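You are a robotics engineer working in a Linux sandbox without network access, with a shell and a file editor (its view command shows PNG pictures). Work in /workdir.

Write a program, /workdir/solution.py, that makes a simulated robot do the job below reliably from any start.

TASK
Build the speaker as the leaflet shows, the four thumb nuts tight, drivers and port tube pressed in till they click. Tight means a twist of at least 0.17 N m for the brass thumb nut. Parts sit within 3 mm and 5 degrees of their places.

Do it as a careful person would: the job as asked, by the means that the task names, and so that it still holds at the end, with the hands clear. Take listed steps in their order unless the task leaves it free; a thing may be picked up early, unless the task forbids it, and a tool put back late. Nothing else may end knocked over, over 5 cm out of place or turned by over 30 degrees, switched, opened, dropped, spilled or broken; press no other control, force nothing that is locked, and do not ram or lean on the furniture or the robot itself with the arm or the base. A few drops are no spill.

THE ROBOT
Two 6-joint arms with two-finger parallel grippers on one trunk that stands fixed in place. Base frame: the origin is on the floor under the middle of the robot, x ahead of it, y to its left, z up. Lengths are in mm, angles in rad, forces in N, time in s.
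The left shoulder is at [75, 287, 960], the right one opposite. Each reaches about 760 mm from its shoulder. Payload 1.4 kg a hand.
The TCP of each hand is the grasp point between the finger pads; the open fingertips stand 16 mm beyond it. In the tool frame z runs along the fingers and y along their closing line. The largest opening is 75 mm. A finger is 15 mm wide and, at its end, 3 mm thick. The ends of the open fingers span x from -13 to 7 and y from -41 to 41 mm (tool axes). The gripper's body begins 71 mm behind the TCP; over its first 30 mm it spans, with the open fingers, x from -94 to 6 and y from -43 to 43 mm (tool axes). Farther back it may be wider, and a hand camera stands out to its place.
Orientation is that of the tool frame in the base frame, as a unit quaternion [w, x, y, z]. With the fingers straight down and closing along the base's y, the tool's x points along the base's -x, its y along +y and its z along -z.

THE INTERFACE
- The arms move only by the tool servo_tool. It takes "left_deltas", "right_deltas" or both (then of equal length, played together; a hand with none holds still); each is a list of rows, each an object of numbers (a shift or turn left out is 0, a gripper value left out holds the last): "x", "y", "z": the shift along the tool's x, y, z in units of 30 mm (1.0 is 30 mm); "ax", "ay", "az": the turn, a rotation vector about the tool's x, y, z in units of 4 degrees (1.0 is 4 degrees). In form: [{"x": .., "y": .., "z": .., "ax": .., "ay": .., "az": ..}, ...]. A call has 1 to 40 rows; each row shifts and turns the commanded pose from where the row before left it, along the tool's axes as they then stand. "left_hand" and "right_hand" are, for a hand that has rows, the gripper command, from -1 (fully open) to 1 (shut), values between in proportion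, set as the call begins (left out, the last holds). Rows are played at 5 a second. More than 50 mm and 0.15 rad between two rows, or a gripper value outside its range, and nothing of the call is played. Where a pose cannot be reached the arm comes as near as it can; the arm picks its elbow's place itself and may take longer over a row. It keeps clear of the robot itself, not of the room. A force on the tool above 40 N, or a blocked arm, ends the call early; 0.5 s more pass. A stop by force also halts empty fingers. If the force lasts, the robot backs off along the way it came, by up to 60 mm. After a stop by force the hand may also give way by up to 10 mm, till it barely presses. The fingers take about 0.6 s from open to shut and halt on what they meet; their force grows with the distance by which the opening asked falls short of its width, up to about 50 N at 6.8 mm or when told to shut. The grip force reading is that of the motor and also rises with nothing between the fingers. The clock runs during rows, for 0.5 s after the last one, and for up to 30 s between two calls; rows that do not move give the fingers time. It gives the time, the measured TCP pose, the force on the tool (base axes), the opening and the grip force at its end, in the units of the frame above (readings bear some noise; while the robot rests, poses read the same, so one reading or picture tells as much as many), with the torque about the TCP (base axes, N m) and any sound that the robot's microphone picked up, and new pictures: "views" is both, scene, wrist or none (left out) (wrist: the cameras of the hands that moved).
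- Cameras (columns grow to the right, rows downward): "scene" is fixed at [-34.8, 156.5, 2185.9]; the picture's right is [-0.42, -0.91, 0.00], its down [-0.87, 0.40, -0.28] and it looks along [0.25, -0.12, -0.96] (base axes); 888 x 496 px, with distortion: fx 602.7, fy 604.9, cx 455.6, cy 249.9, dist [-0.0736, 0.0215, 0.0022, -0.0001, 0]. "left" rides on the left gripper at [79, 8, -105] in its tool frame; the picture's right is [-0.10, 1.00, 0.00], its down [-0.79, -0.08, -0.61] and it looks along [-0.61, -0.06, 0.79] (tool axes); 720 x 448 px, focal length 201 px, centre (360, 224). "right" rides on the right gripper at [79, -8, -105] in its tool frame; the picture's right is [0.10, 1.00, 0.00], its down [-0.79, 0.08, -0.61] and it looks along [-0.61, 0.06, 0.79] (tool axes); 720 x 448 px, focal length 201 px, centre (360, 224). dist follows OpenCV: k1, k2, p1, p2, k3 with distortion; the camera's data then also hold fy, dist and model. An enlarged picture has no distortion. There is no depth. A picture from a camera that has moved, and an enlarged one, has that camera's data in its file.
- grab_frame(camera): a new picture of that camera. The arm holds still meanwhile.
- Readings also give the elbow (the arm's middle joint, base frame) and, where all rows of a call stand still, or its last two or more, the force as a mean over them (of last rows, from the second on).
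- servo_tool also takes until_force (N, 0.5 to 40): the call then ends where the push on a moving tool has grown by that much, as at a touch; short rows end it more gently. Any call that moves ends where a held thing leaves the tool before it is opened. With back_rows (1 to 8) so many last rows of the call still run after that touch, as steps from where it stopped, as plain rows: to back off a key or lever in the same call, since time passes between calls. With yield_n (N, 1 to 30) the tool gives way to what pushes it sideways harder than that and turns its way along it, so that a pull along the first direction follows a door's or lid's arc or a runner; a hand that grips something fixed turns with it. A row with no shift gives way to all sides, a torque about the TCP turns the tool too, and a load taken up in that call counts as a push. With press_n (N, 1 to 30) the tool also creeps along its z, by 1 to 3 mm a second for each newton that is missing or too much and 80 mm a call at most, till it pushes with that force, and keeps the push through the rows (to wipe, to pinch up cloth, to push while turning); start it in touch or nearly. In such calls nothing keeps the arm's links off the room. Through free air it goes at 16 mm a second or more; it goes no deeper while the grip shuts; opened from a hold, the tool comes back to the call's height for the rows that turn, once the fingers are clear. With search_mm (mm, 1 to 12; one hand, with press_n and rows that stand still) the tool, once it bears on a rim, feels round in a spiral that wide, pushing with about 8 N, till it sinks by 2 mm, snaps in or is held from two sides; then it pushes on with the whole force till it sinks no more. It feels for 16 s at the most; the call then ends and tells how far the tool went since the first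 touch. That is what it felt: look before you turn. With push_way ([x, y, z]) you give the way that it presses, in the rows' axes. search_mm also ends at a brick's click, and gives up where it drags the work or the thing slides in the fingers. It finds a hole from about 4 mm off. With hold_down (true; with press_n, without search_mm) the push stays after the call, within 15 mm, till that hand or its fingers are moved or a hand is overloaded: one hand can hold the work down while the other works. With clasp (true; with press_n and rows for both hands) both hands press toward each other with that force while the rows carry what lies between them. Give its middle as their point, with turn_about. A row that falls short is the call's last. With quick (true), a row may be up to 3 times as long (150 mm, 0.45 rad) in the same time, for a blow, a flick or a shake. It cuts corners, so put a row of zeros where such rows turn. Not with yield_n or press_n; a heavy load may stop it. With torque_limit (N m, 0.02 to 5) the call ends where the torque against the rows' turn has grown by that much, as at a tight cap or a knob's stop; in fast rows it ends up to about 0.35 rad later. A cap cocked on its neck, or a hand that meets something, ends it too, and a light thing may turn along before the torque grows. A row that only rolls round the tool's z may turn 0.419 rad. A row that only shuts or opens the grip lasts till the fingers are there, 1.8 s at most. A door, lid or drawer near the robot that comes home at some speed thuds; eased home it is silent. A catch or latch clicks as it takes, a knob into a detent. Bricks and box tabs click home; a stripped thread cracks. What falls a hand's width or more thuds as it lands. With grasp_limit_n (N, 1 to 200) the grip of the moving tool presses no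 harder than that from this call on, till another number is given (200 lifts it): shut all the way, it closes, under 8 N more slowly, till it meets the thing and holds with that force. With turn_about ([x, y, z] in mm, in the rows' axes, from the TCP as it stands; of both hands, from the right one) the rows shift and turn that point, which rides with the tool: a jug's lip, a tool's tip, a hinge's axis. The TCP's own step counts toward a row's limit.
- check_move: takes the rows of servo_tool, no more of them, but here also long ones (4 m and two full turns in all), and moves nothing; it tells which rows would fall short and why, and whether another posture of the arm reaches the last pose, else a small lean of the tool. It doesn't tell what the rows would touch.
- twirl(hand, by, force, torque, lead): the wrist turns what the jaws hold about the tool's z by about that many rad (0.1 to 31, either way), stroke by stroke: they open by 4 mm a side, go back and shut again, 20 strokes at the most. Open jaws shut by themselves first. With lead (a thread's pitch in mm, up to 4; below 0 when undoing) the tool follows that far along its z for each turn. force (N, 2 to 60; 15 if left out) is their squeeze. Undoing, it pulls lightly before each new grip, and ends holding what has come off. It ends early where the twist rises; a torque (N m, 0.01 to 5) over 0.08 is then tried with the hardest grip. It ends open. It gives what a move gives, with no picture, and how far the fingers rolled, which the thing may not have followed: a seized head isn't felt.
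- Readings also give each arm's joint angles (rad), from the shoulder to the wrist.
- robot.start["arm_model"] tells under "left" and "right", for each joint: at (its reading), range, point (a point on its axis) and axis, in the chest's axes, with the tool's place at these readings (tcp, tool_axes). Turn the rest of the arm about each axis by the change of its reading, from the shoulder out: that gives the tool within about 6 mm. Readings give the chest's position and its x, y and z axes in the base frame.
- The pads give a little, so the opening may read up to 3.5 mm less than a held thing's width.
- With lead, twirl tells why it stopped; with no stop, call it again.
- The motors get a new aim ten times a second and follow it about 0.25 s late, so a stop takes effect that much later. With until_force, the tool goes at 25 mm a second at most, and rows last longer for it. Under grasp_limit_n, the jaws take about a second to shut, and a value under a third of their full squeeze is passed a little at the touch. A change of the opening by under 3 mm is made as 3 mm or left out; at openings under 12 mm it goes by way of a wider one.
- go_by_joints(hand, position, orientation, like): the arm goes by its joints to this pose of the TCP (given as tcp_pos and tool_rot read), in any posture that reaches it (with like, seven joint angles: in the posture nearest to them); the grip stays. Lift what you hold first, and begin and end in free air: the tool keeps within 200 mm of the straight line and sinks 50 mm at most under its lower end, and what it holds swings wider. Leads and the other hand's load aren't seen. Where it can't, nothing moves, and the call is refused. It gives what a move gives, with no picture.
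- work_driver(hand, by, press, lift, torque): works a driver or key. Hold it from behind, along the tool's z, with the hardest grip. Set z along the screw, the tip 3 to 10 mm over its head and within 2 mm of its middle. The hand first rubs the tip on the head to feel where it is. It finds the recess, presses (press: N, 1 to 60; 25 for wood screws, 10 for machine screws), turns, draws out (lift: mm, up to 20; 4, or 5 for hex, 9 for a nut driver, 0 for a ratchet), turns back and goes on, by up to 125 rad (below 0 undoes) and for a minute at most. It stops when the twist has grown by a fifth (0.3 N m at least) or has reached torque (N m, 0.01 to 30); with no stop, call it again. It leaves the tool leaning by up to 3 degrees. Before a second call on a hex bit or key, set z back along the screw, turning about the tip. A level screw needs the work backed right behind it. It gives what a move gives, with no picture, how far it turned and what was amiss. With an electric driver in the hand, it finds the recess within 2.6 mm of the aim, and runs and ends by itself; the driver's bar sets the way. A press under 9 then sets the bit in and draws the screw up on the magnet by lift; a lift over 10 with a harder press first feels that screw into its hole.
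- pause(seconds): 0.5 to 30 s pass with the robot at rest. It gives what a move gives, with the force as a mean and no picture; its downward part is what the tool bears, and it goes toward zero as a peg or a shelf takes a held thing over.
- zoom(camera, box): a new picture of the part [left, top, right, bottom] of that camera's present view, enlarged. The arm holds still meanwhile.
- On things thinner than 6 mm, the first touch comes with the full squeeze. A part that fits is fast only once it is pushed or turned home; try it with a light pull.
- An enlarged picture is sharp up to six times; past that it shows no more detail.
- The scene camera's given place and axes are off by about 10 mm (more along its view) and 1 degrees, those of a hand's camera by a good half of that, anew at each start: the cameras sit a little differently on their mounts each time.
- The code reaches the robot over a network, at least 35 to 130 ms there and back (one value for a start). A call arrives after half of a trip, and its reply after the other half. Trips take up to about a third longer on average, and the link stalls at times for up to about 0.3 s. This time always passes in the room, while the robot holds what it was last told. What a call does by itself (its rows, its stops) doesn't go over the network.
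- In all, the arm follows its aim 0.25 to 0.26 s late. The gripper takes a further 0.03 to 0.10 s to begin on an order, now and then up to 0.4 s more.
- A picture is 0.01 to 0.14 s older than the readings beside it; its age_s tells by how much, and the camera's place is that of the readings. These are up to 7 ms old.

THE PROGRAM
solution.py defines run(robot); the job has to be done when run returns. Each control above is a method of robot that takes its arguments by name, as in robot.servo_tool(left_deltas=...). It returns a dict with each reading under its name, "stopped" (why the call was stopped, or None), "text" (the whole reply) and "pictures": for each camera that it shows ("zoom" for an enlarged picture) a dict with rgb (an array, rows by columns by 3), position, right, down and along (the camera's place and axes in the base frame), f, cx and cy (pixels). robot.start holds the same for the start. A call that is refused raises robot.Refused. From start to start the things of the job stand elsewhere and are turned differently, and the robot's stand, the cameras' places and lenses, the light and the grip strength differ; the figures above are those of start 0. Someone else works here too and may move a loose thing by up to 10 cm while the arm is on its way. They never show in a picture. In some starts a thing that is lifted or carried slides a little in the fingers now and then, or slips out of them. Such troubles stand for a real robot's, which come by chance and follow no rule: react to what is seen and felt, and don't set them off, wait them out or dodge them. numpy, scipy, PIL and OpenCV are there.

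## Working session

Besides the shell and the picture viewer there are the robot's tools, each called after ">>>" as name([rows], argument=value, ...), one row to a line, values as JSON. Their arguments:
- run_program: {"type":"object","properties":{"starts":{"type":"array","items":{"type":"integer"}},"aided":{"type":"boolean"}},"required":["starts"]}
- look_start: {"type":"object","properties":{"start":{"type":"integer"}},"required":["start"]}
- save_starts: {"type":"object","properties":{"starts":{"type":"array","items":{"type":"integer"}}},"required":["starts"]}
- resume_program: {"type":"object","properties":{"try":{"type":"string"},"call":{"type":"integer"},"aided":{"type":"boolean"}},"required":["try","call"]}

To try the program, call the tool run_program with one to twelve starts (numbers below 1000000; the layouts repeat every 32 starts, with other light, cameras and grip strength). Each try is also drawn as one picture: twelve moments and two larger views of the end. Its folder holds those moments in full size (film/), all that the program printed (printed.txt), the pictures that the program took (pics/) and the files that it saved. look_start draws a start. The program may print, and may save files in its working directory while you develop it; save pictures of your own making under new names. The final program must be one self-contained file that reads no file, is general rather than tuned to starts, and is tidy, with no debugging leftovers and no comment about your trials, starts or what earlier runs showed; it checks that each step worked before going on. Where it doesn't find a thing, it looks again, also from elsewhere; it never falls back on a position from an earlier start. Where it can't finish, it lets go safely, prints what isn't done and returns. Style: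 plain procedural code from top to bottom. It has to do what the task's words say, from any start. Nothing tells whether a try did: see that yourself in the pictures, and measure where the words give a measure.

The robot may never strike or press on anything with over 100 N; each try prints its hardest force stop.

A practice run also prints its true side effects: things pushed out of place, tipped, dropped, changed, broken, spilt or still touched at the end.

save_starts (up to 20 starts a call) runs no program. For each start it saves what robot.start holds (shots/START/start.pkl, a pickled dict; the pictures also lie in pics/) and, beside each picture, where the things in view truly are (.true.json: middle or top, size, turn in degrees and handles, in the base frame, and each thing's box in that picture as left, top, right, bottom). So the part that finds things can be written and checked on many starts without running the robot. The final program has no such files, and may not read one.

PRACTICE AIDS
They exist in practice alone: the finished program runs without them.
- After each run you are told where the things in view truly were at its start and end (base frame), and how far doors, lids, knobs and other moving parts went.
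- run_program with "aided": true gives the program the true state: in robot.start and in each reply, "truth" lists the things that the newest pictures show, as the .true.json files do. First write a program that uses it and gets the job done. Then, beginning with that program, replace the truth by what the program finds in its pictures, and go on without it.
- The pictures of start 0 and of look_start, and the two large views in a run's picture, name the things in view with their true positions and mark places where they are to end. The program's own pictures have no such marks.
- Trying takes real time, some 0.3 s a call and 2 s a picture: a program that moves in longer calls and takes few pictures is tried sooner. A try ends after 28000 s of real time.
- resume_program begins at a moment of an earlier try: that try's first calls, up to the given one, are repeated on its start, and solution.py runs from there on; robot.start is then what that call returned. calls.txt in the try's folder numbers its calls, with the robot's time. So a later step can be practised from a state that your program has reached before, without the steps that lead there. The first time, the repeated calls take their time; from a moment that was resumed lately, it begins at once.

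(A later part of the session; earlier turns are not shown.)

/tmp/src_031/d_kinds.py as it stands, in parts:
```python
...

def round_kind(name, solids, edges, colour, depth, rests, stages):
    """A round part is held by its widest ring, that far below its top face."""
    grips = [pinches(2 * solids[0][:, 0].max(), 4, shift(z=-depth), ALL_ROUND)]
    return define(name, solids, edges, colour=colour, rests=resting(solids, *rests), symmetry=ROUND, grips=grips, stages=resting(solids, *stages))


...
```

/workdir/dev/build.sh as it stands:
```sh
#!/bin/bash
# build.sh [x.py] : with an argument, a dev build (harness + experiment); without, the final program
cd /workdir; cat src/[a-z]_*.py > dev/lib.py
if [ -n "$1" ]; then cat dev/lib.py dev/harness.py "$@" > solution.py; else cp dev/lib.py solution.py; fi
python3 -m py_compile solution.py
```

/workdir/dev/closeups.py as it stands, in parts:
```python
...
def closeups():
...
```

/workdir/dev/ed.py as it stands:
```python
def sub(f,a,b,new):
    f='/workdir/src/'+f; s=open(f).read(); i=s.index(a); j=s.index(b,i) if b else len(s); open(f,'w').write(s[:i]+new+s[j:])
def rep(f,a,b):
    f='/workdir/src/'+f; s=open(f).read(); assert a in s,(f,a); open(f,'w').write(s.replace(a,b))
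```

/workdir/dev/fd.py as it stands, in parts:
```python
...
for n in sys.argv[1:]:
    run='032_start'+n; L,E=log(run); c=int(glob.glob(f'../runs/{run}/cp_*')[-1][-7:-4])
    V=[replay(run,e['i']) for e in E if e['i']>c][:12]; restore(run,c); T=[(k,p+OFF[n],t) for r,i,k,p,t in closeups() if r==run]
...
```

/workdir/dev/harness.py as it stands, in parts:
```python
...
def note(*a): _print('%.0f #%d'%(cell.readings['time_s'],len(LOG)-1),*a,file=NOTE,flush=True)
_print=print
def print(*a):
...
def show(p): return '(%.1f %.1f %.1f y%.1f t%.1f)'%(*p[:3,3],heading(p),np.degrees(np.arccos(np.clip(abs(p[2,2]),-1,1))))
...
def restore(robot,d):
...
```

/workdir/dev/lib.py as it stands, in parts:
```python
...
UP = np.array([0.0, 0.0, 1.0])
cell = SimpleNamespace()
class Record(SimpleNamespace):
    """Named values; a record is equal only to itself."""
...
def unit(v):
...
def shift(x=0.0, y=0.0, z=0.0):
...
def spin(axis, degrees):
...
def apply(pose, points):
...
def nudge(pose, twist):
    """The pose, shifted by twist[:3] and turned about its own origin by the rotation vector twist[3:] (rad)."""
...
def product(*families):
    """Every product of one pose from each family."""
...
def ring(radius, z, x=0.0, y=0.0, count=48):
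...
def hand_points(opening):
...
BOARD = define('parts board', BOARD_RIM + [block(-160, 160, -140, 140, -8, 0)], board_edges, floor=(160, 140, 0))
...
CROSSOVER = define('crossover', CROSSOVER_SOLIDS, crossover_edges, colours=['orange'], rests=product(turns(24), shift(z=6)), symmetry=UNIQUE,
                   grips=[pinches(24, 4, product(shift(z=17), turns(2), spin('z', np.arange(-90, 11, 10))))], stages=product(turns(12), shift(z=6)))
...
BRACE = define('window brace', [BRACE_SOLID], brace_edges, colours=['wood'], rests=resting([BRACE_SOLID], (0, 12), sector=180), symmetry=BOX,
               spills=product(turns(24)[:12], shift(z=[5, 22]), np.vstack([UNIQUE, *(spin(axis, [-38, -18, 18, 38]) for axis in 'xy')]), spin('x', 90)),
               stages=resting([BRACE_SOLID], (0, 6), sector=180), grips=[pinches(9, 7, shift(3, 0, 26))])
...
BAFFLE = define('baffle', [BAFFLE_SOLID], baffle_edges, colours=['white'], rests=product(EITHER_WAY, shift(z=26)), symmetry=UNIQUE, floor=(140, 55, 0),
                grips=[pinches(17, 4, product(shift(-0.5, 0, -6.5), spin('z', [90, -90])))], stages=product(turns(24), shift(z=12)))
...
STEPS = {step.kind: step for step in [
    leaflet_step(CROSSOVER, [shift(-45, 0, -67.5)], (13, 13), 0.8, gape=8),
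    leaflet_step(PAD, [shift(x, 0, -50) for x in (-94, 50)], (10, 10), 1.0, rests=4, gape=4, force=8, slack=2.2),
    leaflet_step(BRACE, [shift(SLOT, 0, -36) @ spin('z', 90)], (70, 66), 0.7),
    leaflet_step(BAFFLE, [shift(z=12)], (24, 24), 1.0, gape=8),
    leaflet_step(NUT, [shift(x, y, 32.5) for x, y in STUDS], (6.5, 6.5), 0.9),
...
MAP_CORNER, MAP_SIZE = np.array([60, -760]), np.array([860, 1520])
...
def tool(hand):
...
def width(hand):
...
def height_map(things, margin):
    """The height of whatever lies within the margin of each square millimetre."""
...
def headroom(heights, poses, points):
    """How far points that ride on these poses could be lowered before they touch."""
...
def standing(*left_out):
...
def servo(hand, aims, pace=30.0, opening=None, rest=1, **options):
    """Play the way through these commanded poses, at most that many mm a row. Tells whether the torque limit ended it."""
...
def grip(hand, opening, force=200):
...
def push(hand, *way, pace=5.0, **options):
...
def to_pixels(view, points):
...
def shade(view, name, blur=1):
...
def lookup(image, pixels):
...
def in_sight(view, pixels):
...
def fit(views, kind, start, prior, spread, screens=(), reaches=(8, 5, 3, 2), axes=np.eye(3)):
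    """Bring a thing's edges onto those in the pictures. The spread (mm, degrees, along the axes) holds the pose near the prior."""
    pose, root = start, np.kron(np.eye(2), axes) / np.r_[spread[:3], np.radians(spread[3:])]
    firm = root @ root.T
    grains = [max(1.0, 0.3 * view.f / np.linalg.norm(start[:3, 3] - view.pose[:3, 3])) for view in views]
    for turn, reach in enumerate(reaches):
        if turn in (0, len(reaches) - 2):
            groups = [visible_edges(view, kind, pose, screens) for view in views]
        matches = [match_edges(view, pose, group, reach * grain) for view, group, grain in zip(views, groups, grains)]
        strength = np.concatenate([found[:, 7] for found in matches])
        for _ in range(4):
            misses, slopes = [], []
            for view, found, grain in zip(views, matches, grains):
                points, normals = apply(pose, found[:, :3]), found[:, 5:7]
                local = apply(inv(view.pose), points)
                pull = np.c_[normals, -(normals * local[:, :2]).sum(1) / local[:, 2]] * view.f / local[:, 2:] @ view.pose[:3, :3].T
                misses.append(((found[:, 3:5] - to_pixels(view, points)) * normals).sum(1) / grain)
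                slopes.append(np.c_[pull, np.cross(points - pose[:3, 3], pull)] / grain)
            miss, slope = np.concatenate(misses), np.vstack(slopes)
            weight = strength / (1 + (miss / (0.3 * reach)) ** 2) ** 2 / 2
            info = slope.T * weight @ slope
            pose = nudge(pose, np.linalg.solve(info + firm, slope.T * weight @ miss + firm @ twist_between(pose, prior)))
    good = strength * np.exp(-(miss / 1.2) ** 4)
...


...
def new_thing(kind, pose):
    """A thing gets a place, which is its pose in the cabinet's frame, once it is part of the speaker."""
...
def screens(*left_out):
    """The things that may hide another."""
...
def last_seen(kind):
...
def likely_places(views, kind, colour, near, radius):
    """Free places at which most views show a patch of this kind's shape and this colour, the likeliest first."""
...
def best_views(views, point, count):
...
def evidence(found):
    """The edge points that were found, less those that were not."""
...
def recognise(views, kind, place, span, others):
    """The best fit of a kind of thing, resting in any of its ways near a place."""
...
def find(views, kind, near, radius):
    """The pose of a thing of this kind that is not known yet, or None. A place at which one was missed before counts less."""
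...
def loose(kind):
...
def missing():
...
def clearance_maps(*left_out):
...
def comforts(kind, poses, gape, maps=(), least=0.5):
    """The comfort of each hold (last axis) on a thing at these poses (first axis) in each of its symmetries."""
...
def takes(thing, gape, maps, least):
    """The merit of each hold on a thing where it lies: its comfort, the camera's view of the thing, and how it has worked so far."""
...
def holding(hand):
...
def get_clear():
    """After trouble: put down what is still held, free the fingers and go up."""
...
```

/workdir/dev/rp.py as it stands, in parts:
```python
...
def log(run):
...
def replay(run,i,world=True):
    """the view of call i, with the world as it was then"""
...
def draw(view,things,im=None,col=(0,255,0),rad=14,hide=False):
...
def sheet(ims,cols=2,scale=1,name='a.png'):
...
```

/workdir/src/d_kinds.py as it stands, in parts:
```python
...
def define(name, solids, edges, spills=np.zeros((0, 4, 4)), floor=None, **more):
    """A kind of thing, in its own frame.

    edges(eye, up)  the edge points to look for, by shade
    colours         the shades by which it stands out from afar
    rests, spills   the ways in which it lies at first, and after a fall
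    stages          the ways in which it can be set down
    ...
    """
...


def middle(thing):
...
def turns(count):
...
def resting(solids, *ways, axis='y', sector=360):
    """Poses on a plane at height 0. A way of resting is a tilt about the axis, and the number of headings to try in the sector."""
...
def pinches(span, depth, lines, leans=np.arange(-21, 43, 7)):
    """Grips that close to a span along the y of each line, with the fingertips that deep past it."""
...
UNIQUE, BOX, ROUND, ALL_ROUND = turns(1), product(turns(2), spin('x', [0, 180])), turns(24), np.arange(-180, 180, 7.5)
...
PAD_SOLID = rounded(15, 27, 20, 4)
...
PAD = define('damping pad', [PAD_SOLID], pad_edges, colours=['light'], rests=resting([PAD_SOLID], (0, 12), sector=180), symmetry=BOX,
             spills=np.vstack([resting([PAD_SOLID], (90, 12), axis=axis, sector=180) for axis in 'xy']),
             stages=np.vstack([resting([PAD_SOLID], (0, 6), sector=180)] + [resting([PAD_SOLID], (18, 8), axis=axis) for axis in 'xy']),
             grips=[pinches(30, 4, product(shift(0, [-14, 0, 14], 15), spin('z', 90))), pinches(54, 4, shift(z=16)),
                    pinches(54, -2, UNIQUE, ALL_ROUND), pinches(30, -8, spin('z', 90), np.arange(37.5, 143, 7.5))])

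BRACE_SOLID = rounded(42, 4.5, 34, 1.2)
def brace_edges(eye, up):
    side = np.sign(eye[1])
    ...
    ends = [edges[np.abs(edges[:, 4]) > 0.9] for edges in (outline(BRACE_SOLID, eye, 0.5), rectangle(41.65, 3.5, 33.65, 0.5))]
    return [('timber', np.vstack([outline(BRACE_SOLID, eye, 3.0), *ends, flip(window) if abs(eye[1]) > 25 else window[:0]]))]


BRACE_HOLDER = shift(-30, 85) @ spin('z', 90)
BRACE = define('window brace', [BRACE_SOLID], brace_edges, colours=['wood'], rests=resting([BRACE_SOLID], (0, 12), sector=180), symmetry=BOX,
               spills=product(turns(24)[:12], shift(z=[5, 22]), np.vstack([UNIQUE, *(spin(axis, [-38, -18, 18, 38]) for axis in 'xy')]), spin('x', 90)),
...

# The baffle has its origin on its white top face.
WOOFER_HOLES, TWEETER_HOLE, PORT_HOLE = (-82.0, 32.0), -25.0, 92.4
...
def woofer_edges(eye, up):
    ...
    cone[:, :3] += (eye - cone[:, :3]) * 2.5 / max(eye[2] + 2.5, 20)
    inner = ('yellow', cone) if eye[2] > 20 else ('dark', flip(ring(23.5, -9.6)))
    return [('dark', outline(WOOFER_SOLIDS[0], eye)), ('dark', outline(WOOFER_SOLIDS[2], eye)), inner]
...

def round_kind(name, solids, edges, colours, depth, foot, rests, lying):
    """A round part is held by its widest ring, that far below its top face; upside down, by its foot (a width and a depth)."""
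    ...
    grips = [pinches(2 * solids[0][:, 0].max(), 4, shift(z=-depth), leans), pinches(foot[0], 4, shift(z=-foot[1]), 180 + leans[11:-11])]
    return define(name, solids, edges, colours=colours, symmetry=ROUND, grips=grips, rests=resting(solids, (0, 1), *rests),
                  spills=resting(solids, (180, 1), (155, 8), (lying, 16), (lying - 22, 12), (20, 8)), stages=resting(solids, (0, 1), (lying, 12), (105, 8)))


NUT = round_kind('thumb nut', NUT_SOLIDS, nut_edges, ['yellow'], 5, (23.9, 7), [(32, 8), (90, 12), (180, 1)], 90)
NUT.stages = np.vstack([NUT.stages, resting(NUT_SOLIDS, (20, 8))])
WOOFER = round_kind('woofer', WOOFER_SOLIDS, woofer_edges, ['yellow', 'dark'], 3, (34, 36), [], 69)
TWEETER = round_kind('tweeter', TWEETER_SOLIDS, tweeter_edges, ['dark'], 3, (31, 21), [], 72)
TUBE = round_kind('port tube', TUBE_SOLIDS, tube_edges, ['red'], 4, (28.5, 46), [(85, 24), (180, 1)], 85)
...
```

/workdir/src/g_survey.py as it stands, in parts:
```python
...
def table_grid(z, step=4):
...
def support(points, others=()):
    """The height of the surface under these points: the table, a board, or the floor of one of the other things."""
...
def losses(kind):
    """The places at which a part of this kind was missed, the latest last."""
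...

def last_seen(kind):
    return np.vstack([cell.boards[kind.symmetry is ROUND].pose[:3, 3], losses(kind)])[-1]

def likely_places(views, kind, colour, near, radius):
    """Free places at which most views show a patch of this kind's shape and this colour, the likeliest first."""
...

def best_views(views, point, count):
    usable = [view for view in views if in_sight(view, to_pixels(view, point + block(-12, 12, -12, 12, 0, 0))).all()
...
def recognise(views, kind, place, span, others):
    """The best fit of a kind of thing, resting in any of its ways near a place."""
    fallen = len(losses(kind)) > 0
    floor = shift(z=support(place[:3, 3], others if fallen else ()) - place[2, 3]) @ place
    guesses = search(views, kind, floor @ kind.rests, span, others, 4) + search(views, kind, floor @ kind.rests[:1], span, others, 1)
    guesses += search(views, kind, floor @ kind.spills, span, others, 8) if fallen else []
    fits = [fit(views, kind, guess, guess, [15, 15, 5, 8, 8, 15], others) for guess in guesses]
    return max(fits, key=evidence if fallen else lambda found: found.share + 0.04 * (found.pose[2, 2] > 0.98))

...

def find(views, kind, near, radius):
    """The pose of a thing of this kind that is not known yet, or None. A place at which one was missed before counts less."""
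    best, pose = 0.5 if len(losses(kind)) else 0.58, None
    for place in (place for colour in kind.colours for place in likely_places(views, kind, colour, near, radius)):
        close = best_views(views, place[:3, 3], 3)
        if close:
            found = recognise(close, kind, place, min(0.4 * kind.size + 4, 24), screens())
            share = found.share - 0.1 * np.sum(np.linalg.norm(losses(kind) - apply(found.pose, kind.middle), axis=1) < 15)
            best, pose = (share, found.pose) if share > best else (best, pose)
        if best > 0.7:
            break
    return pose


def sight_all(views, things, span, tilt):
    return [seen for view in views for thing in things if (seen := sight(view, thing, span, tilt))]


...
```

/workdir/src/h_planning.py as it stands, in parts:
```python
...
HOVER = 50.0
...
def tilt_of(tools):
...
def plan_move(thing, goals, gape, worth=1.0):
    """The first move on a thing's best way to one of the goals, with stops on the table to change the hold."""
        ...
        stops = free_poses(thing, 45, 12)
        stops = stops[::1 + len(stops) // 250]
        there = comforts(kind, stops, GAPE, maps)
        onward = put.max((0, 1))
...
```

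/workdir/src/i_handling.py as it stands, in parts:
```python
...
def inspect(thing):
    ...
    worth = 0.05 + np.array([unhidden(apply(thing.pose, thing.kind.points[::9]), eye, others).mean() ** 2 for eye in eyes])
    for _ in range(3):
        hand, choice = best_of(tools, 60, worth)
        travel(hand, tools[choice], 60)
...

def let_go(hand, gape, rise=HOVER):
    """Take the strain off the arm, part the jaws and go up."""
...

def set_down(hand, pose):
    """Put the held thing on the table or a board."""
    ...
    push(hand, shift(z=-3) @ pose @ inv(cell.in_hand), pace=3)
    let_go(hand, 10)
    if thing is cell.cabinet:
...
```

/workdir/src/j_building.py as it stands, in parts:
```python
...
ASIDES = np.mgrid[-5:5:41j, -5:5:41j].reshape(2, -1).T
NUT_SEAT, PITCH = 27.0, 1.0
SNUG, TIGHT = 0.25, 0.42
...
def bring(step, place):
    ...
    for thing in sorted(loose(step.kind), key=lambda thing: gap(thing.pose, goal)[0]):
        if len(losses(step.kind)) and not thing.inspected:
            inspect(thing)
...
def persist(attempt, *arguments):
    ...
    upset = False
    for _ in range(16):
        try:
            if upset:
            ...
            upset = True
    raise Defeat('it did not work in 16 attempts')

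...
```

```bash
cd /workdir/dev && grep CLOSE ../runs/032_start58/note.txt | grep woof; cat > fd2.py <<'E'
from closeups import *
import sys,time
OFF={'50':(3,7,0),'52':(-9,4,0),'54':(-15,10,0),'58':(-4,13,0),'60':(-14,8,0),'62':(-3,-14,0)}
def setup(n,kind):
    run='032_start'+n; L,E=log(run); c=int(glob.glob(f'../runs/{run}/cp_*')[-1][-7:-4])
    V=[replay(run,e['i']) for e in E if e['i']>c][:12]; restore(run,c); T=[(k,p+OFF[n],t) for r,i,k,p,t in closeups() if r==run]
    cell.lost=[(k.name,p+(40,-50,100)) for k,p,t in T]
    for k,p,t in T:
        if k is not kind and k is not BRACE and p[2]>700 and k in missing():
            pose=find(V,k,p,30)
            if pose is not None: new_thing(k,pose)
    return V,[(p,t) for k,p,t in T if k is kind]
ims=[]
for a in sys.argv[1:]:
    n,kind=a[:2],[k for k in STEPS if k.name.startswith(a[2:])][0]; V,T=setup(n,kind); out=[]
    for place in [place for colour in kind.colours for place in likely_places(V, kind, colour, last_seen(kind), 340)]:
        close = best_views(V, place[:3, 3], 3)
        if close:
            f=recognise(close, kind, place, min(0.4 * kind.size + 4, 24), screens()); m=apply(f.pose,kind.middle); d=min(np.linalg.norm(m-p) for p,t in T)
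            out.append('%d/%d %.2f e%d'%(min(np.linalg.norm((place[:3,3]-p)[:2]) for p,t in T),d,f.share,evidence(f)))
            if f.share>0.55 and d>20:
                q=np.int32(to_pixels(close[0],m)).clip(90,(630,358)); ims.append(cv2.resize(draw(close[0],[Record(kind=kind,pose=f.pose)],rad=6,hide=True)[q[1]-90:q[1]+90,q[0]-90:q[0]+90],None,fx=1.5,fy=1.5))
    print(a,' | '.join(out),flush=True)
if ims: sheet(ims,5)
E
python3 fd2.py 50wi 60wi 60tw 62wo
```

```text
349 #137 CLOSE woofer [ -13. -454.   20.] tilt 180 [0.0, 41.0]
50wi 48/61 0.58 e111 | 167/189 0.57 e94 | 357/371 0.84 e126 | 369/387 0.81 e133 | 400/393 0.61 e102 | 344/353 0.59 e60 | 266/247 0.43 e-53 | 233/226 0.45 e-21 | 144/147 0.51 e21 | 230/221 0.61 e135 | 103/100 0.42 e-53 | 347/345 0.42 e-34
60wi 332/356 0.65 e84 | 280/298 0.59 e71 | 348/376 0.86 e95 | 306/280 0.54 e41 | 380/389 0.69 e139 | 46/43 0.50 e8 | 282/302 0.56 e53 | 208/209 0.40 e-58 | 214/229 0.55 e69 | 353/371 0.55 e36 | 194/197 0.53 e38 | 331/332 0.44 e-22
60tw 365/361 0.64 e90 | 392/406 0.65 e84 | 374/385 0.64 e156 | 161/179 0.67 e77 | 261/279 0.60 e42 | 103/109 0.64 e57 | 27/35 0.28 e-124 | 269/297 0.67 e42 | 90/94 0.79 e80 | 241/259 0.53 e24 | 307/307 0.60 e74 | 141/119 0.77 e76
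62wo 350/370 0.48 e-12 | 213/234 0.45 e-50 | 263/269 0.40 e-90 | 79/91 0.28 e-110 | 14/0 0.83 e370 | 144/131 0.44 e0 | 113/117 0.35 e-102 | 96/110 0.29 e-211 | 191/208 0.37 e-114 | 65/44 0.30 e-200 | 249/270 0.39 e-62 | 173/183 0.20 e-283 | 32/10 0.46 e-28 | 30/0 0.78 e311 | 285/294 0.44 e-47 | 345/336 0.47 e-15 | 248/232 0.42 e-69 | 106/123 0.40 e-55 | 113/109 0.29 e-171 | 144/119 0.33 e-111 | 160/152 0.20 e-313 | 182/211 0.30 e-168 | 329/332 0.19 e-191 | 176/204 0.35 e-134
```

View /workdir/dev/a.png

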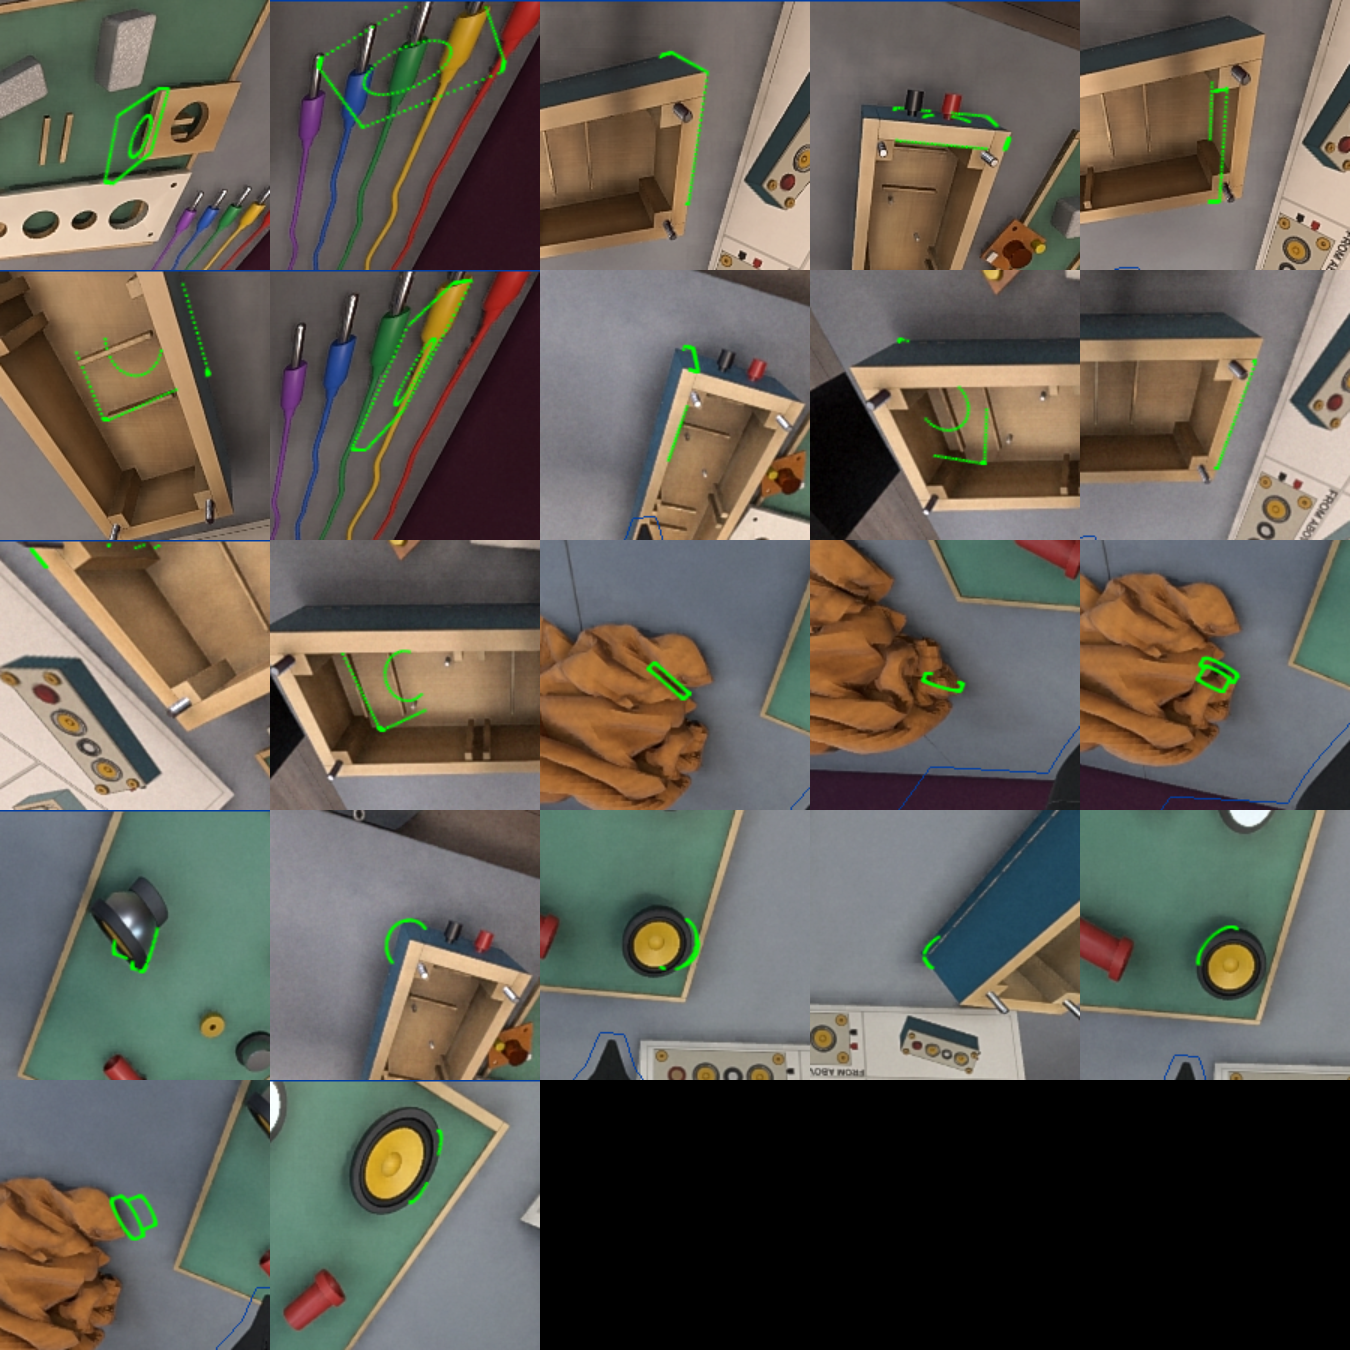

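```bash
cd /workdir/dev && python3 - <<'E'
from ed import *
sub('g_survey.py','def likely_places(','def best_views(','''def plan_view(views, grid, colour):
    """The shade that most views show at these places."""
    plans = []
    for view in views:
        pixels = to_pixels(view, grid)
        steep = unit(view.pose[:3, 3] - grid)[..., 2] > 0.55
        plan = np.ma.masked_array(lookup(shade(view, colour), pixels)[..., 0], ~(in_sight(view, pixels) & on_table(grid) & steep))
        plans.append(plan - np.ma.median(plan))
    return np.float32(np.ma.median(np.ma.stack(plans), 0).filled(0))


def on_table(points):
    left, right = (board.pose[:3, 3] for board in cell.boards)
    return ((points[..., :2] > (cell.table_front + 10, right[1] - 250)) & (points[..., :2] < (right[0] + 280, left[1] + 250))).all(-1)


def patches(plan, grid, kind, free):
    """The free places at which a plan view shows a patch of this kind's size, the clearest first."""
    half = int(kind.size / 4) + 6
    headings = np.arange(0, 180, 7.5) if kind.size > 100 else np.zeros(1)
    scores = []
    for turn in headings:
        outer = apply(spin('z', turn) @ kind.rests[0], kind.points) if kind.size > 100 else ring(0.5 * kind.size + 3, 0)
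        inner = cv2.fillConvexPoly(np.zeros((2 * half + 1,) * 2, 'float32'), cv2.convexHull(np.int32(outer[:, 1::-1] / 4 + half + 0.5)), 1)
        around = cv2.dilate(inner, np.ones((11, 11))) - cv2.dilate(inner, np.ones((3, 3)))
        scores.append(cv2.filter2D(plan, -1, inner / inner.sum() - around / around.sum(), borderType=cv2.BORDER_CONSTANT))
    score, turn = np.max(scores, 0) * free, headings[np.argmax(scores, 0)]
    peaks = (score == ndimage.maximum_filter(score, half)) & free
    order = np.argsort(-score[peaks])[:12]
    return list(shift(*grid[peaks][order].T) @ spin('z', turn[peaks][order]))


def likely_places(views, kind, near, radius):
    """Places that show this kind's colour; after a fall, also places that differ from their surroundings in any way."""
    grid = table_grid(0)
    floor = support(grid, screens() if fallen(kind) else ())
    free = height_map(standing(), 4)[tuple((grid[..., :2] - MAP_CORNER).astype(int).transpose(2, 0, 1))] < floor + 13
    free &= on_table(grid) & (np.linalg.norm(grid[..., :2] - near[:2], axis=-1) < radius)
    height = apply(kind.rests[0], kind.points)[:, 2].max()
    grid = table_grid(floor + height - 4)
    places = patches(np.maximum(plan_view(views, grid, kind.colour), -0.25), grid, kind, free)
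    if fallen(kind):
        grid = table_grid(floor + min(height, 18))
        plans = [plan_view(views, grid, colour) * weight for colour, weight in (('green', 2), ('wood', 1), ('light', 1))]
        places += patches(np.minimum(sum(np.abs(plan - ndimage.median_filter(plan, 31)) for plan in plans), 1), grid, kind, free)
    return places


''')
rep('g_survey.py','def last_seen(kind):','def fallen(kind):\n    return len(losses(kind)) > 0\n\n\ndef last_seen(kind):')
rep('g_survey.py',"    fallen = len(losses(kind)) > 0\n","")
rep('g_survey.py',"others if fallen else ()","others if fallen(kind) else ()")
rep('g_survey.py',"8) if fallen else []","8) if fallen(kind) else []")
rep('g_survey.py',"key=evidence if fallen else","key=evidence if fallen(kind) else")
rep('j_building.py',"if len(losses(step.kind)) and","if fallen(step.kind) and")
sub('g_survey.py','def find(views, kind, near, radius):','def sight_all(','''def find(views, kind, near, radius):
    """The pose of a thing of this kind that is not known yet, or None. A place at which one was missed before counts less."""
    heights, best, pose = height_map(standing(), 0), 0, None
    for place in likely_places(views, kind, near, radius):
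        close = best_views(views, place[:3, 3], 3)
        found = close and recognise(close, kind, place, min(0.4 * kind.size + 4, 24), screens())
        if not found or found.share < (0.5 if fallen(kind) else 0.58) or np.median(headroom(heights, shift(*apply(found.pose, kind.points).T), np.zeros((1, 3)))) < 0:
            continue
        merit = (found.count if fallen(kind) else 1) * found.share ** 2
        merit *= 0.5 ** np.sum(np.linalg.norm(losses(kind) - apply(found.pose, kind.middle), axis=1) < 20)
        best, pose = (merit, found.pose) if merit > best else (best, pose)
        if found.share > 0.7 and not fallen(kind):
            break
    return pose


''')
import re
s=open('../src/d_kinds.py').read()
s=re.sub(r"colours=\[('\w+')\]",r"colour=\1",s).replace("['yellow', 'dark']","'yellow'").replace("['yellow']","'yellow'").replace("['dark']","'dark'").replace("['red']","'red'").replace("colours=colours","colour=colour").replace("edges, colours, depth","edges, colour, depth").replace("colours         the shades","colour          the shade")
open('../src/d_kinds.py','w').write(s)
E
./build.sh; (python3 fd.py 50 52 54 & python3 fd.py 58 60 62; wait)
```

```text
58 159s cro d4 t6/3; dam d6 t0/0; dam d11 t0/2; win d8 t82/97; baf d7 t0/0; twe d8 t180/172 MISSING ['woo', 'woo']
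50 177s cro d4 t0/1; dam d7 t0/1; dam d5 t0/0; win d8 t79/79; baf d8 t0/0; woo d4 t69/69; woo d6 t0/4; twe d9 t157/156 MISSING []
60 196s cro d6 t6/4; dam d6 t0/1; dam d6 t0/2; win d29 t90/91; baf d6 t0/0; woo d4 t69/69; woo d2 t0/2; twe d1 t180/177 MISSING []
52 194s cro d3 t4/4; dam d3 t90/90; dam d3 t0/2; win d112 t10/50; baf d2 t0/0; woo d1 t0/4; woo d3 t0/2; twe d4 t12/16 MISSING []
62 180s cro d15 t13/9; dam d15 t0/1; dam d18 t0/2; win d18 t110/109; baf d18 t0/0; woo d0 t52/52; woo d8 t180/179; twe d3 t0/0 MISSING []
54 189s cro d9 t9/9; dam d10 t90/86; dam d13 t0/2; win d37 t42/98; baf d10 t0/1; woo d9 t69/68; woo d320 t69/179; twe d1 t71/71 MISSING []
```

```bash
cd /workdir/dev && python3 - <<'E'
from ed import *
sub('d_kinds.py',"BRACE = define(","# The baffle has","""def window_pinches(span, turn, out, leans):
    \"\"\"Grips for a brace that lies flat, with one finger in its window.\"\"\"
    line = spin('y', turn) @ shift(out) @ spin('x', -90) @ spin('z', 90)
    return span, np.vstack([pinches(span, 3.5 - lean / 10, product(line, turns(2), shift(3 - lean / 5.5)), np.array([lean]))[1] for lean in leans])


BRACE = define('window brace', [BRACE_SOLID], brace_edges, colour='wood', rests=resting([BRACE_SOLID], (0, 12), sector=180), symmetry=BOX,
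               spills=product(turns(24)[:12], shift(z=[5, 22]), np.vstack([UNIQUE, *(spin(axis, [-38, -18, 18, 38]) for axis in 'xy')]), spin('x', 90)),
               stages=resting([BRACE_SOLID], (0, 9), (90, 6), axis='x', sector=180),
               grips=[pinches(9, 7, shift(3, 0, 26)), window_pinches(24, 0, 30, (0, 20, 40, 45, 50)), window_pinches(16, 90, 26, (0, 20))])

""")
rep('d_kinds.py',"window) if abs(eye[1]) > 25 else window[:0]]))]\n\n\nBRACE_HOLDER = shift(-30, 85) @ spin('z', 90)\n","window) if abs(eye[1]) > 25 else window[:0]]))]\n\n\n")
rep('d_kinds.py',"BRACE = define(","BRACE_HOLDER = shift(-30, 85) @ spin('z', 90)\nBRACE = define(")
rep('h_planning.py',"        stops = stops[::1 + len(stops) // 250]\n","        stops = np.random.default_rng(0).permutation(stops)[:300]\n")
rep('h_planning.py',"for _ in range(3):\n            via","for _ in range(4):\n            via")
sub('i_handling.py','def let_go(','def set_down(','''def let_go(hand, gape, rise=HOVER, back=0.0):
    """Take the strain off the arm, part the jaws, draw them back and go up."""
    here = tool(hand)
    cell.lags[hand] *= 0
    push(hand, here)
    thing, cell.held = cell.held, None
    thing.pose, thing.inspected = here @ cell.in_hand, False
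    grip(hand, min(cell.span + gape, 75))
    push(hand, *(shift(z=[0, 8, rise]) @ here @ shift(z=-back)), pace=12)


''')
rep('i_handling.py',"let_go(hand, 10)","let_go(hand, 10, HOVER - 10, 15)")
rep('j_building.py',"for _ in range(16):\n        try","for _ in range(ATTEMPTS):\n        try")
rep('j_building.py',"'it did not work in 16 attempts'","f'it did not work in {ATTEMPTS} attempts'")
rep('j_building.py',"NUT_SEAT, PITCH","ATTEMPTS = 24\nNUT_SEAT, PITCH")
E
./build.sh; cat > dropsim.py <<'E'
from rp import *
import sys,time,resource
rng=np.random.default_rng(int(sys.argv[1]))
def cps(run):
    out={}
    for l in open(f'../runs/{run}/note.txt'):
        if 'CHECKPOINT fill' in l: out.setdefault(l.split('fill ')[1].split(' real')[0],int(l.split()[1][1:]))
    return out
def fall(kind,pose):
    tilt=180-tilt_of(pose); m=apply(pose,kind.middle)
    if kind.symmetry is ROUND:
        t={NUT:0 if tilt<25 else 32,WOOFER:0 if tilt<25 else 69,TWEETER:0 if tilt<25 else 72,TUBE:0 if tilt<25 else 85}[kind]
        if abs(t-tilt)<1: return pose
        h=np.degrees(np.arctan2(pose[1,2],pose[0,2])); return shift(*m[:2],support(m))@spin('z',h)@resting(kind.solids,(t,1))[0]
    if kind is PAD:
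        a=np.argmax(np.abs(pose[2,:3])); v=pose[:3,a]*np.sign(pose[2,a]); w=np.cross(v,UP)
        p=nudge(pose,np.r_[0,0,0,unit(w)*np.arcsin(min(np.linalg.norm(w),1))]); p[2,3]=support(m)+(15,27,20)[a]; return p
    return pose
RUNS=['031_start%d'%n for n in (36,38,39,42,45,48)]
CASES=[(NUT,'y',180),(NUT,'y',90),(WOOFER,'y',180),(WOOFER,'y',69),(TWEETER,'y',180),(TWEETER,'y',72),(TUBE,'y',180),(TUBE,'y',85),(PAD,'x',90),(PAD,'y',90),(BRACE,'x',90)]
for kind,axis,tilt in CASES:
    if len(sys.argv)>3 and kind.name[:2] not in sys.argv[3:]: continue
    out=[]; t0=time.time()
    for n in range(int(sys.argv[2])):
        run=RUNS[rng.integers(6)]; restore(run,cps(run)[kind.name]); step=STEPS[kind]; goal=cell.cabinet.pose@shift(z=step.rests)@step.places[0]
        thing=loose(kind)[0]; home=middle(thing)
        while True:
            m=home+unit(goal[:3,3]-home)*rng.uniform(0,160)+rng.normal(0,40,3)
            thing.pose=shift(*m[:2],support(m))@spin('z',rng.uniform(0,360))@resting(kind.solids,(tilt,1),axis=axis)[0]
            if m[0]>230 and headroom(height_map(standing(thing),1),thing.pose[None],kind.points)[0]>-1: break
        s=''
        for k in range(8):
            p=plan_move(thing,goal[None],step.gape); s+=' %d(%.2f)'%(p.span,p.merit)
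            if p.merit<=0: s+=' NONE @%d,%d'%tuple(middle(thing)[:2]); break
            if p.final: break
            thing.pose=fall(kind,p.goal)
        out.append(s)
    print(kind.name[:6],axis,tilt,'%ds'%(time.time()-t0),resource.getrusage(0).ru_maxrss//1000,'MB','|'.join(out),flush=True)
E
(python3 dropsim.py 1 5 th wo wi > /tmp/a & python3 dropsim.py 1 5 tw po da >/tmp/b; wait); cat /tmp/a /tmp/b
```

```text
thumb  y 180 10s 206 MB  23(0.02) 23(0.84)| 23(0.00) NONE @580,-176| 23(0.00) NONE @524,-87| 23(0.00) NONE @518,-209| 23(0.00) 23(0.82)
thumb  y 90 9s 206 MB  23(0.10) 23(0.83)| 23(0.11) 23(0.87)| 15(0.03) 23(0.81)| 23(0.17) 23(0.98)| 23(0.05) 23(0.83)
woofer y 180 12s 206 MB  34(0.04) 58(0.48)| 34(0.04) 58(0.23) 58(0.52)| 34(0.04) 58(0.27)| 34(0.04) 58(0.27)| 34(0.04) 58(0.48)
woofer y 69 6s 206 MB  58(0.25)| 58(0.50)| 58(0.19) 58(0.51)| 58(0.23) 58(0.52)| 58(0.26)
window x 90 2s 206 MB  24(0.15) 9(0.95)| 24(0.17) 9(0.99)| 24(0.10) 9(0.97)| 24(0.16) 9(0.98)| 24(0.16) 9(0.99)
tweete y 180 13s 201 MB  31(0.04) 42(0.46)| 31(0.04) 42(0.24)| 31(0.04) 42(0.27)| 31(0.03) 42(0.21) 42(0.46)| 31(0.04) 42(0.21) 42(0.46)
tweete y 72 3s 201 MB  42(0.21) 42(0.48)| 42(0.20) 42(0.46)| 42(0.46)| 42(0.45)| 42(0.41)
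port t y 180 16s 201 MB  28(0.03) 37(0.16) 37(0.97)| 28(0.02) 37(0.14) 37(0.95)| 28(0.03) 37(0.17) 37(0.70)| 28(0.02) 37(0.16) 37(0.97)| 28(0.03) 37(0.18) 37(0.98)
port t y 85 11s 201 MB  37(0.17) 37(0.98)| 54(0.06) 37(0.19) 37(0.99)| 37(0.19) 37(0.99)| 37(0.08) 37(0.19) 37(0.99)| 37(0.16) 37(0.99)
dampin x 90 10s 201 MB  30(0.12) 30(0.57)| 30(0.08) 30(0.35)| 30(0.05) 30(0.56)| 30(0.15) 30(0.56)| 30(0.07) 54(0.39)
dampin y 90 10s 201 MB  30(0.00) NONE @441,87| 54(0.05) 30(0.35)| 30(0.00) NONE @268,215| 54(0.05) 30(0.35)| 54(0.03) 30(0.56)
```

```bash
cd /workdir/dev && python3 - <<'E'
from ed import *
rep('d_kinds.py',"(23.9, 7)","(23.9, 8.5)")
rep('d_kinds.py',"pinches(30, -8, spin('z', 90), np.arange(37.5, 143, 7.5))])","pinches(30, -8, spin('z', 90), np.arange(37.5, 143, 7.5)),\n                    pinches(40, 4, product(shift(10), spin('y', 90), spin('z', 90)))])")
E
./build.sh; (python3 dropsim.py 2 8 th > /tmp/a & python3 dropsim.py 1 8 da >/tmp/b; wait); cat /tmp/a /tmp/b
```

```text
thumb  y 180 15s 207 MB  23(0.00) NONE @504,-287| 23(0.03) 23(0.84)| 23(0.04) 23(0.84)| 23(0.04) 23(0.84)| 23(0.02) 23(0.84)| 23(0.03) 23(0.84)| 23(0.00) 23(0.84)| 23(0.03) 23(0.84)
thumb  y 90 16s 207 MB  23(0.22) 23(0.98)| 15(0.10) 23(0.83)| 15(0.09) 23(0.83)| 15(0.10) 23(0.83)| 23(0.22) 23(0.92)| 23(0.03) 23(0.83)| 23(0.22) 23(0.99)| 15(0.03) 23(0.81)
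dampin x 90 16s 165 MB  30(0.00) NONE @302,162| 30(0.00) NONE @331,215| 30(0.03) 54(0.33)| 30(0.14) 30(0.56)| 30(0.08) 30(0.35)| 30(0.04) 30(0.35)| 30(0.15) 30(0.56)| 30(0.14) 30(0.57)
dampin y 90 19s 165 MB  54(0.02) 30(0.24)| 30(0.00) NONE @261,200| 54(0.02) 30(0.24)| 54(0.04) 30(0.55)| 30(0.00) NONE @242,128| 54(0.05) 30(0.35)| 54(0.05) 30(0.35)| 54(0.02) 30(0.35)
```

```bash
cd /workdir/dev && python3 - <<'E'
s=open('dropsim.py').read()
s=s.replace("if p.merit<=0: s+=' NONE @%d,%d'%tuple(middle(thing)[:2]); break","""if p.merit<=0:
                t=takes(thing,5,clearance_maps(thing),-6); t0_=comforts(kind,thing.pose[None],5)[0]
                o=min(standing(thing),key=lambda o:np.linalg.norm(apply(o.pose,o.kind.points[::3])-middle(thing),axis=1).min() if o.kind is not BOARD else 999)
                s+=' NONE @%d,%d take %.2f free %.2f near %s %d'%(*middle(thing)[:2],t.max(),t0_.max(),o.kind.name[:5],np.linalg.norm(apply(o.pose,o.kind.points)-middle(thing),axis=1).min()); break""")
open('dropsim.py','w').write(s)
E
(python3 dropsim.py 2 8 th > /tmp/a & python3 dropsim.py 1 8 da >/tmp/b; wait); cat /tmp/a /tmp/b | tr '|' '\n' | grep NONE
```

```text
thumb  y 180 15s 206 MB  23(0.00) NONE @504,-287 take 0.99 free 0.99 near woofe 33
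dampin x 90 16s 165 MB  30(0.00) NONE @302,162 take 1.00 free 1.00 near cabin 21
 30(0.00) NONE @331,215 take 0.64 free 1.00 near windo 29
 30(0.00) NONE @261,200 take 1.00 free 1.00 near dampi 94
 30(0.00) NONE @242,128 take 0.43 free 1.00 near cabin 30
```

```bash
cd /workdir/dev && python3 - <<'E'
from ed import *
rep('d_kinds.py',"(lying, 12), (105, 8)))","(lying, 12), (105, 8), (180, 1)))")
rep('d_kinds.py',"[resting([PAD_SOLID], (18, 8), axis=axis) for axis in 'xy']","[resting([PAD_SOLID], (18, 8), (90, 5), axis=axis) for axis in 'xy']")
s=open('dropsim.py').read().replace("if abs(t-tilt)<1: return pose","if abs(t-tilt)<1 or tilt>175: return pose"); open('dropsim.py','w').write(s)
E
./build.sh; (python3 dropsim.py 2 30 th tw wi > /tmp/a & python3 dropsim.py 1 30 da wo po >/tmp/b; wait); cat /tmp/a /tmp/b | python3 -c "
import sys
for l in sys.stdin:
    h,r=l.split('MB'); r=r.split('|'); print(h,[sum(x.count('(')==n for x in r) for n in range(1,9)],[x for x in r if 'NONE' in x or x.count('(')>4])"
```

```text
thumb  y 180 81s 207  [0, 22, 8, 0, 0, 0, 0, 0] []
thumb  y 90 60s 207  [1, 29, 0, 0, 0, 0, 0, 0] [' 23(0.00) NONE @379,-13 take 0.00 free 1.00 near cabin 12']
tweete y 180 106s 207  [0, 28, 2, 0, 0, 0, 0, 0] []
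tweete y 72 39s 207  [12, 18, 0, 0, 0, 0, 0, 0] [' 42(0.00) NONE @377,-180 take 0.00 free 1.00 near cabin 26']
window x 90 21s 207  [0, 25, 5, 0, 0, 0, 0, 0] []
woofer y 180 72s 197  [0, 15, 15, 0, 0, 0, 0, 0] []
woofer y 69 32s 197  [13, 17, 0, 0, 0, 0, 0, 0] [' 58(0.00) NONE @407,-95 take 0.00 free 0.99 near cabin 28']
port t y 180 120s 198  [0, 0, 30, 0, 0, 0, 0, 0] []
port t y 85 107s 198  [0, 14, 16, 0, 0, 0, 0, 0] []
dampin x 90 74s 198  [0, 23, 7, 0, 0, 0, 0, 0] []
dampin y 90 99s 198  [0, 15, 13, 2, 0, 0, 0, 0] []
```

```bash
cd /workdir/dev && cat > xinj.py <<'E'

ATTEMPTS=14
_travel,_persist=travel,persist
INJ=SimpleNamespace(kinds=None)
def travel(hand,goal,opening=None):
    if INJ.kinds is None:
        INJ.rng=np.random.default_rng(int(abs(cell.robot.start['left_tcp_pos'][0])*10))
        INJ.kinds=[k for k in VICTIMS if INJ.rng.random()<VICTIMS[k]]
    if cell.held and cell.held.kind in INJ.kinds and holding(hand) and tool(hand)[2,3]<900:
        kind=cell.held.kind; INJ.kinds.remove(kind); rng=INJ.rng; here=tool(hand)
        if rng.random()<0.6 and kind is not BAFFLE:
            d=goal[:3,3]-here[:3,3]; d[2]=0; far=min(rng.uniform(40,130),np.linalg.norm(d))
            to=shift(*unit(d)*far+(0,0,50))@here
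            pts=np.vstack([hand_points(width(hand)),apply(cell.in_hand,kind.points)])
            to=shift(z=max(0,15-headroom(height_map(standing(),14),to[None],pts)[0]))@to
            push(hand,shift(z=to[2,3]-here[2,3])@here,to,pace=30,rest=0)
        note('INJECT',kind.name,show(tool(hand))); _print('drop',kind.name)
        servo(hand,[],opening=min(cell.span+12,75),rest=3); servo(hand,[],opening=0,rest=3)
    _travel(hand,goal,opening)
def persist(attempt,*a):
    if attempt is finish and a[0].kind is NUT: return
    try: _persist(attempt,*a)
    except Defeat as d:
        print('DEFEAT %s'%d)
        if a and a[0].kind is BAFFLE: raise
        for k in missing(): new_thing(k,shift(900,700,700)).place=shift(900,900,0)
        get_clear()
VICTIMS={CROSSOVER:0.3,PAD:0.6,BRACE:0.5,BAFFLE:0.2,NUT:0.8,WOOFER:0.7,TWEETER:0.7,TUBE:0.7}
E
cd .. && dev/build.sh dev/xinj.py && cat dev/sumry.py | head -40; free -m
```

```text
import sys,re,glob
for d in sorted(glob.glob(f'/workdir/runs/{sys.argv[1]}*')):
    out=d.split('/')[-1]+':'; cur=None; pecks=0; ev=[]
    for l in open(d+'/note.txt'):
        w=l.split()
        if len(w)<3: continue
        if w[2]=='TAKE':
            name=l.split('TAKE ')[1].split(' (')[0].split()[-1][:2].upper(); m=re.search(r'(left|right) span [\d.]+ \(.*? t([\d.]+)\)',l)
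            out+=' %s%s%s'%(name,m.group(1)[0],'>' if ' stop ' in l else '')
        elif w[2]=='REPLAN': out+='~'
        elif w[2]=='FORGET': out+=' (%s lost %s)'%(w[1],l.split('FORGET ')[1].split(' (')[0].split()[-1][:2].upper())
        elif w[2]=='LOOK': out+=' L'
        elif w[2]=='PECK': out+='.'
        elif w[2]=='PRINT': out+=' <%s %s>'%(w[1],' '.join(w[3:]).replace('; trying again','').replace('the ','').replace('stopped in row ','r')[:42])
        elif w[2]=='tight': out+=' T' if w[3]=='True' else ' t'
        elif w[2]=='pressed': out+='P' if w[3]=='True' else 'p'
        elif w[2]=='HEARD' and 'snap' not in l: out+=' {%s %s}'%(w[1],' '.join(w[3:]))
    print(out,w[0]+'s')
               total        used        free      shared  buff/cache   available
Mem:            3984         381        3464          13         372        3603
Swap:              0           0           0
```

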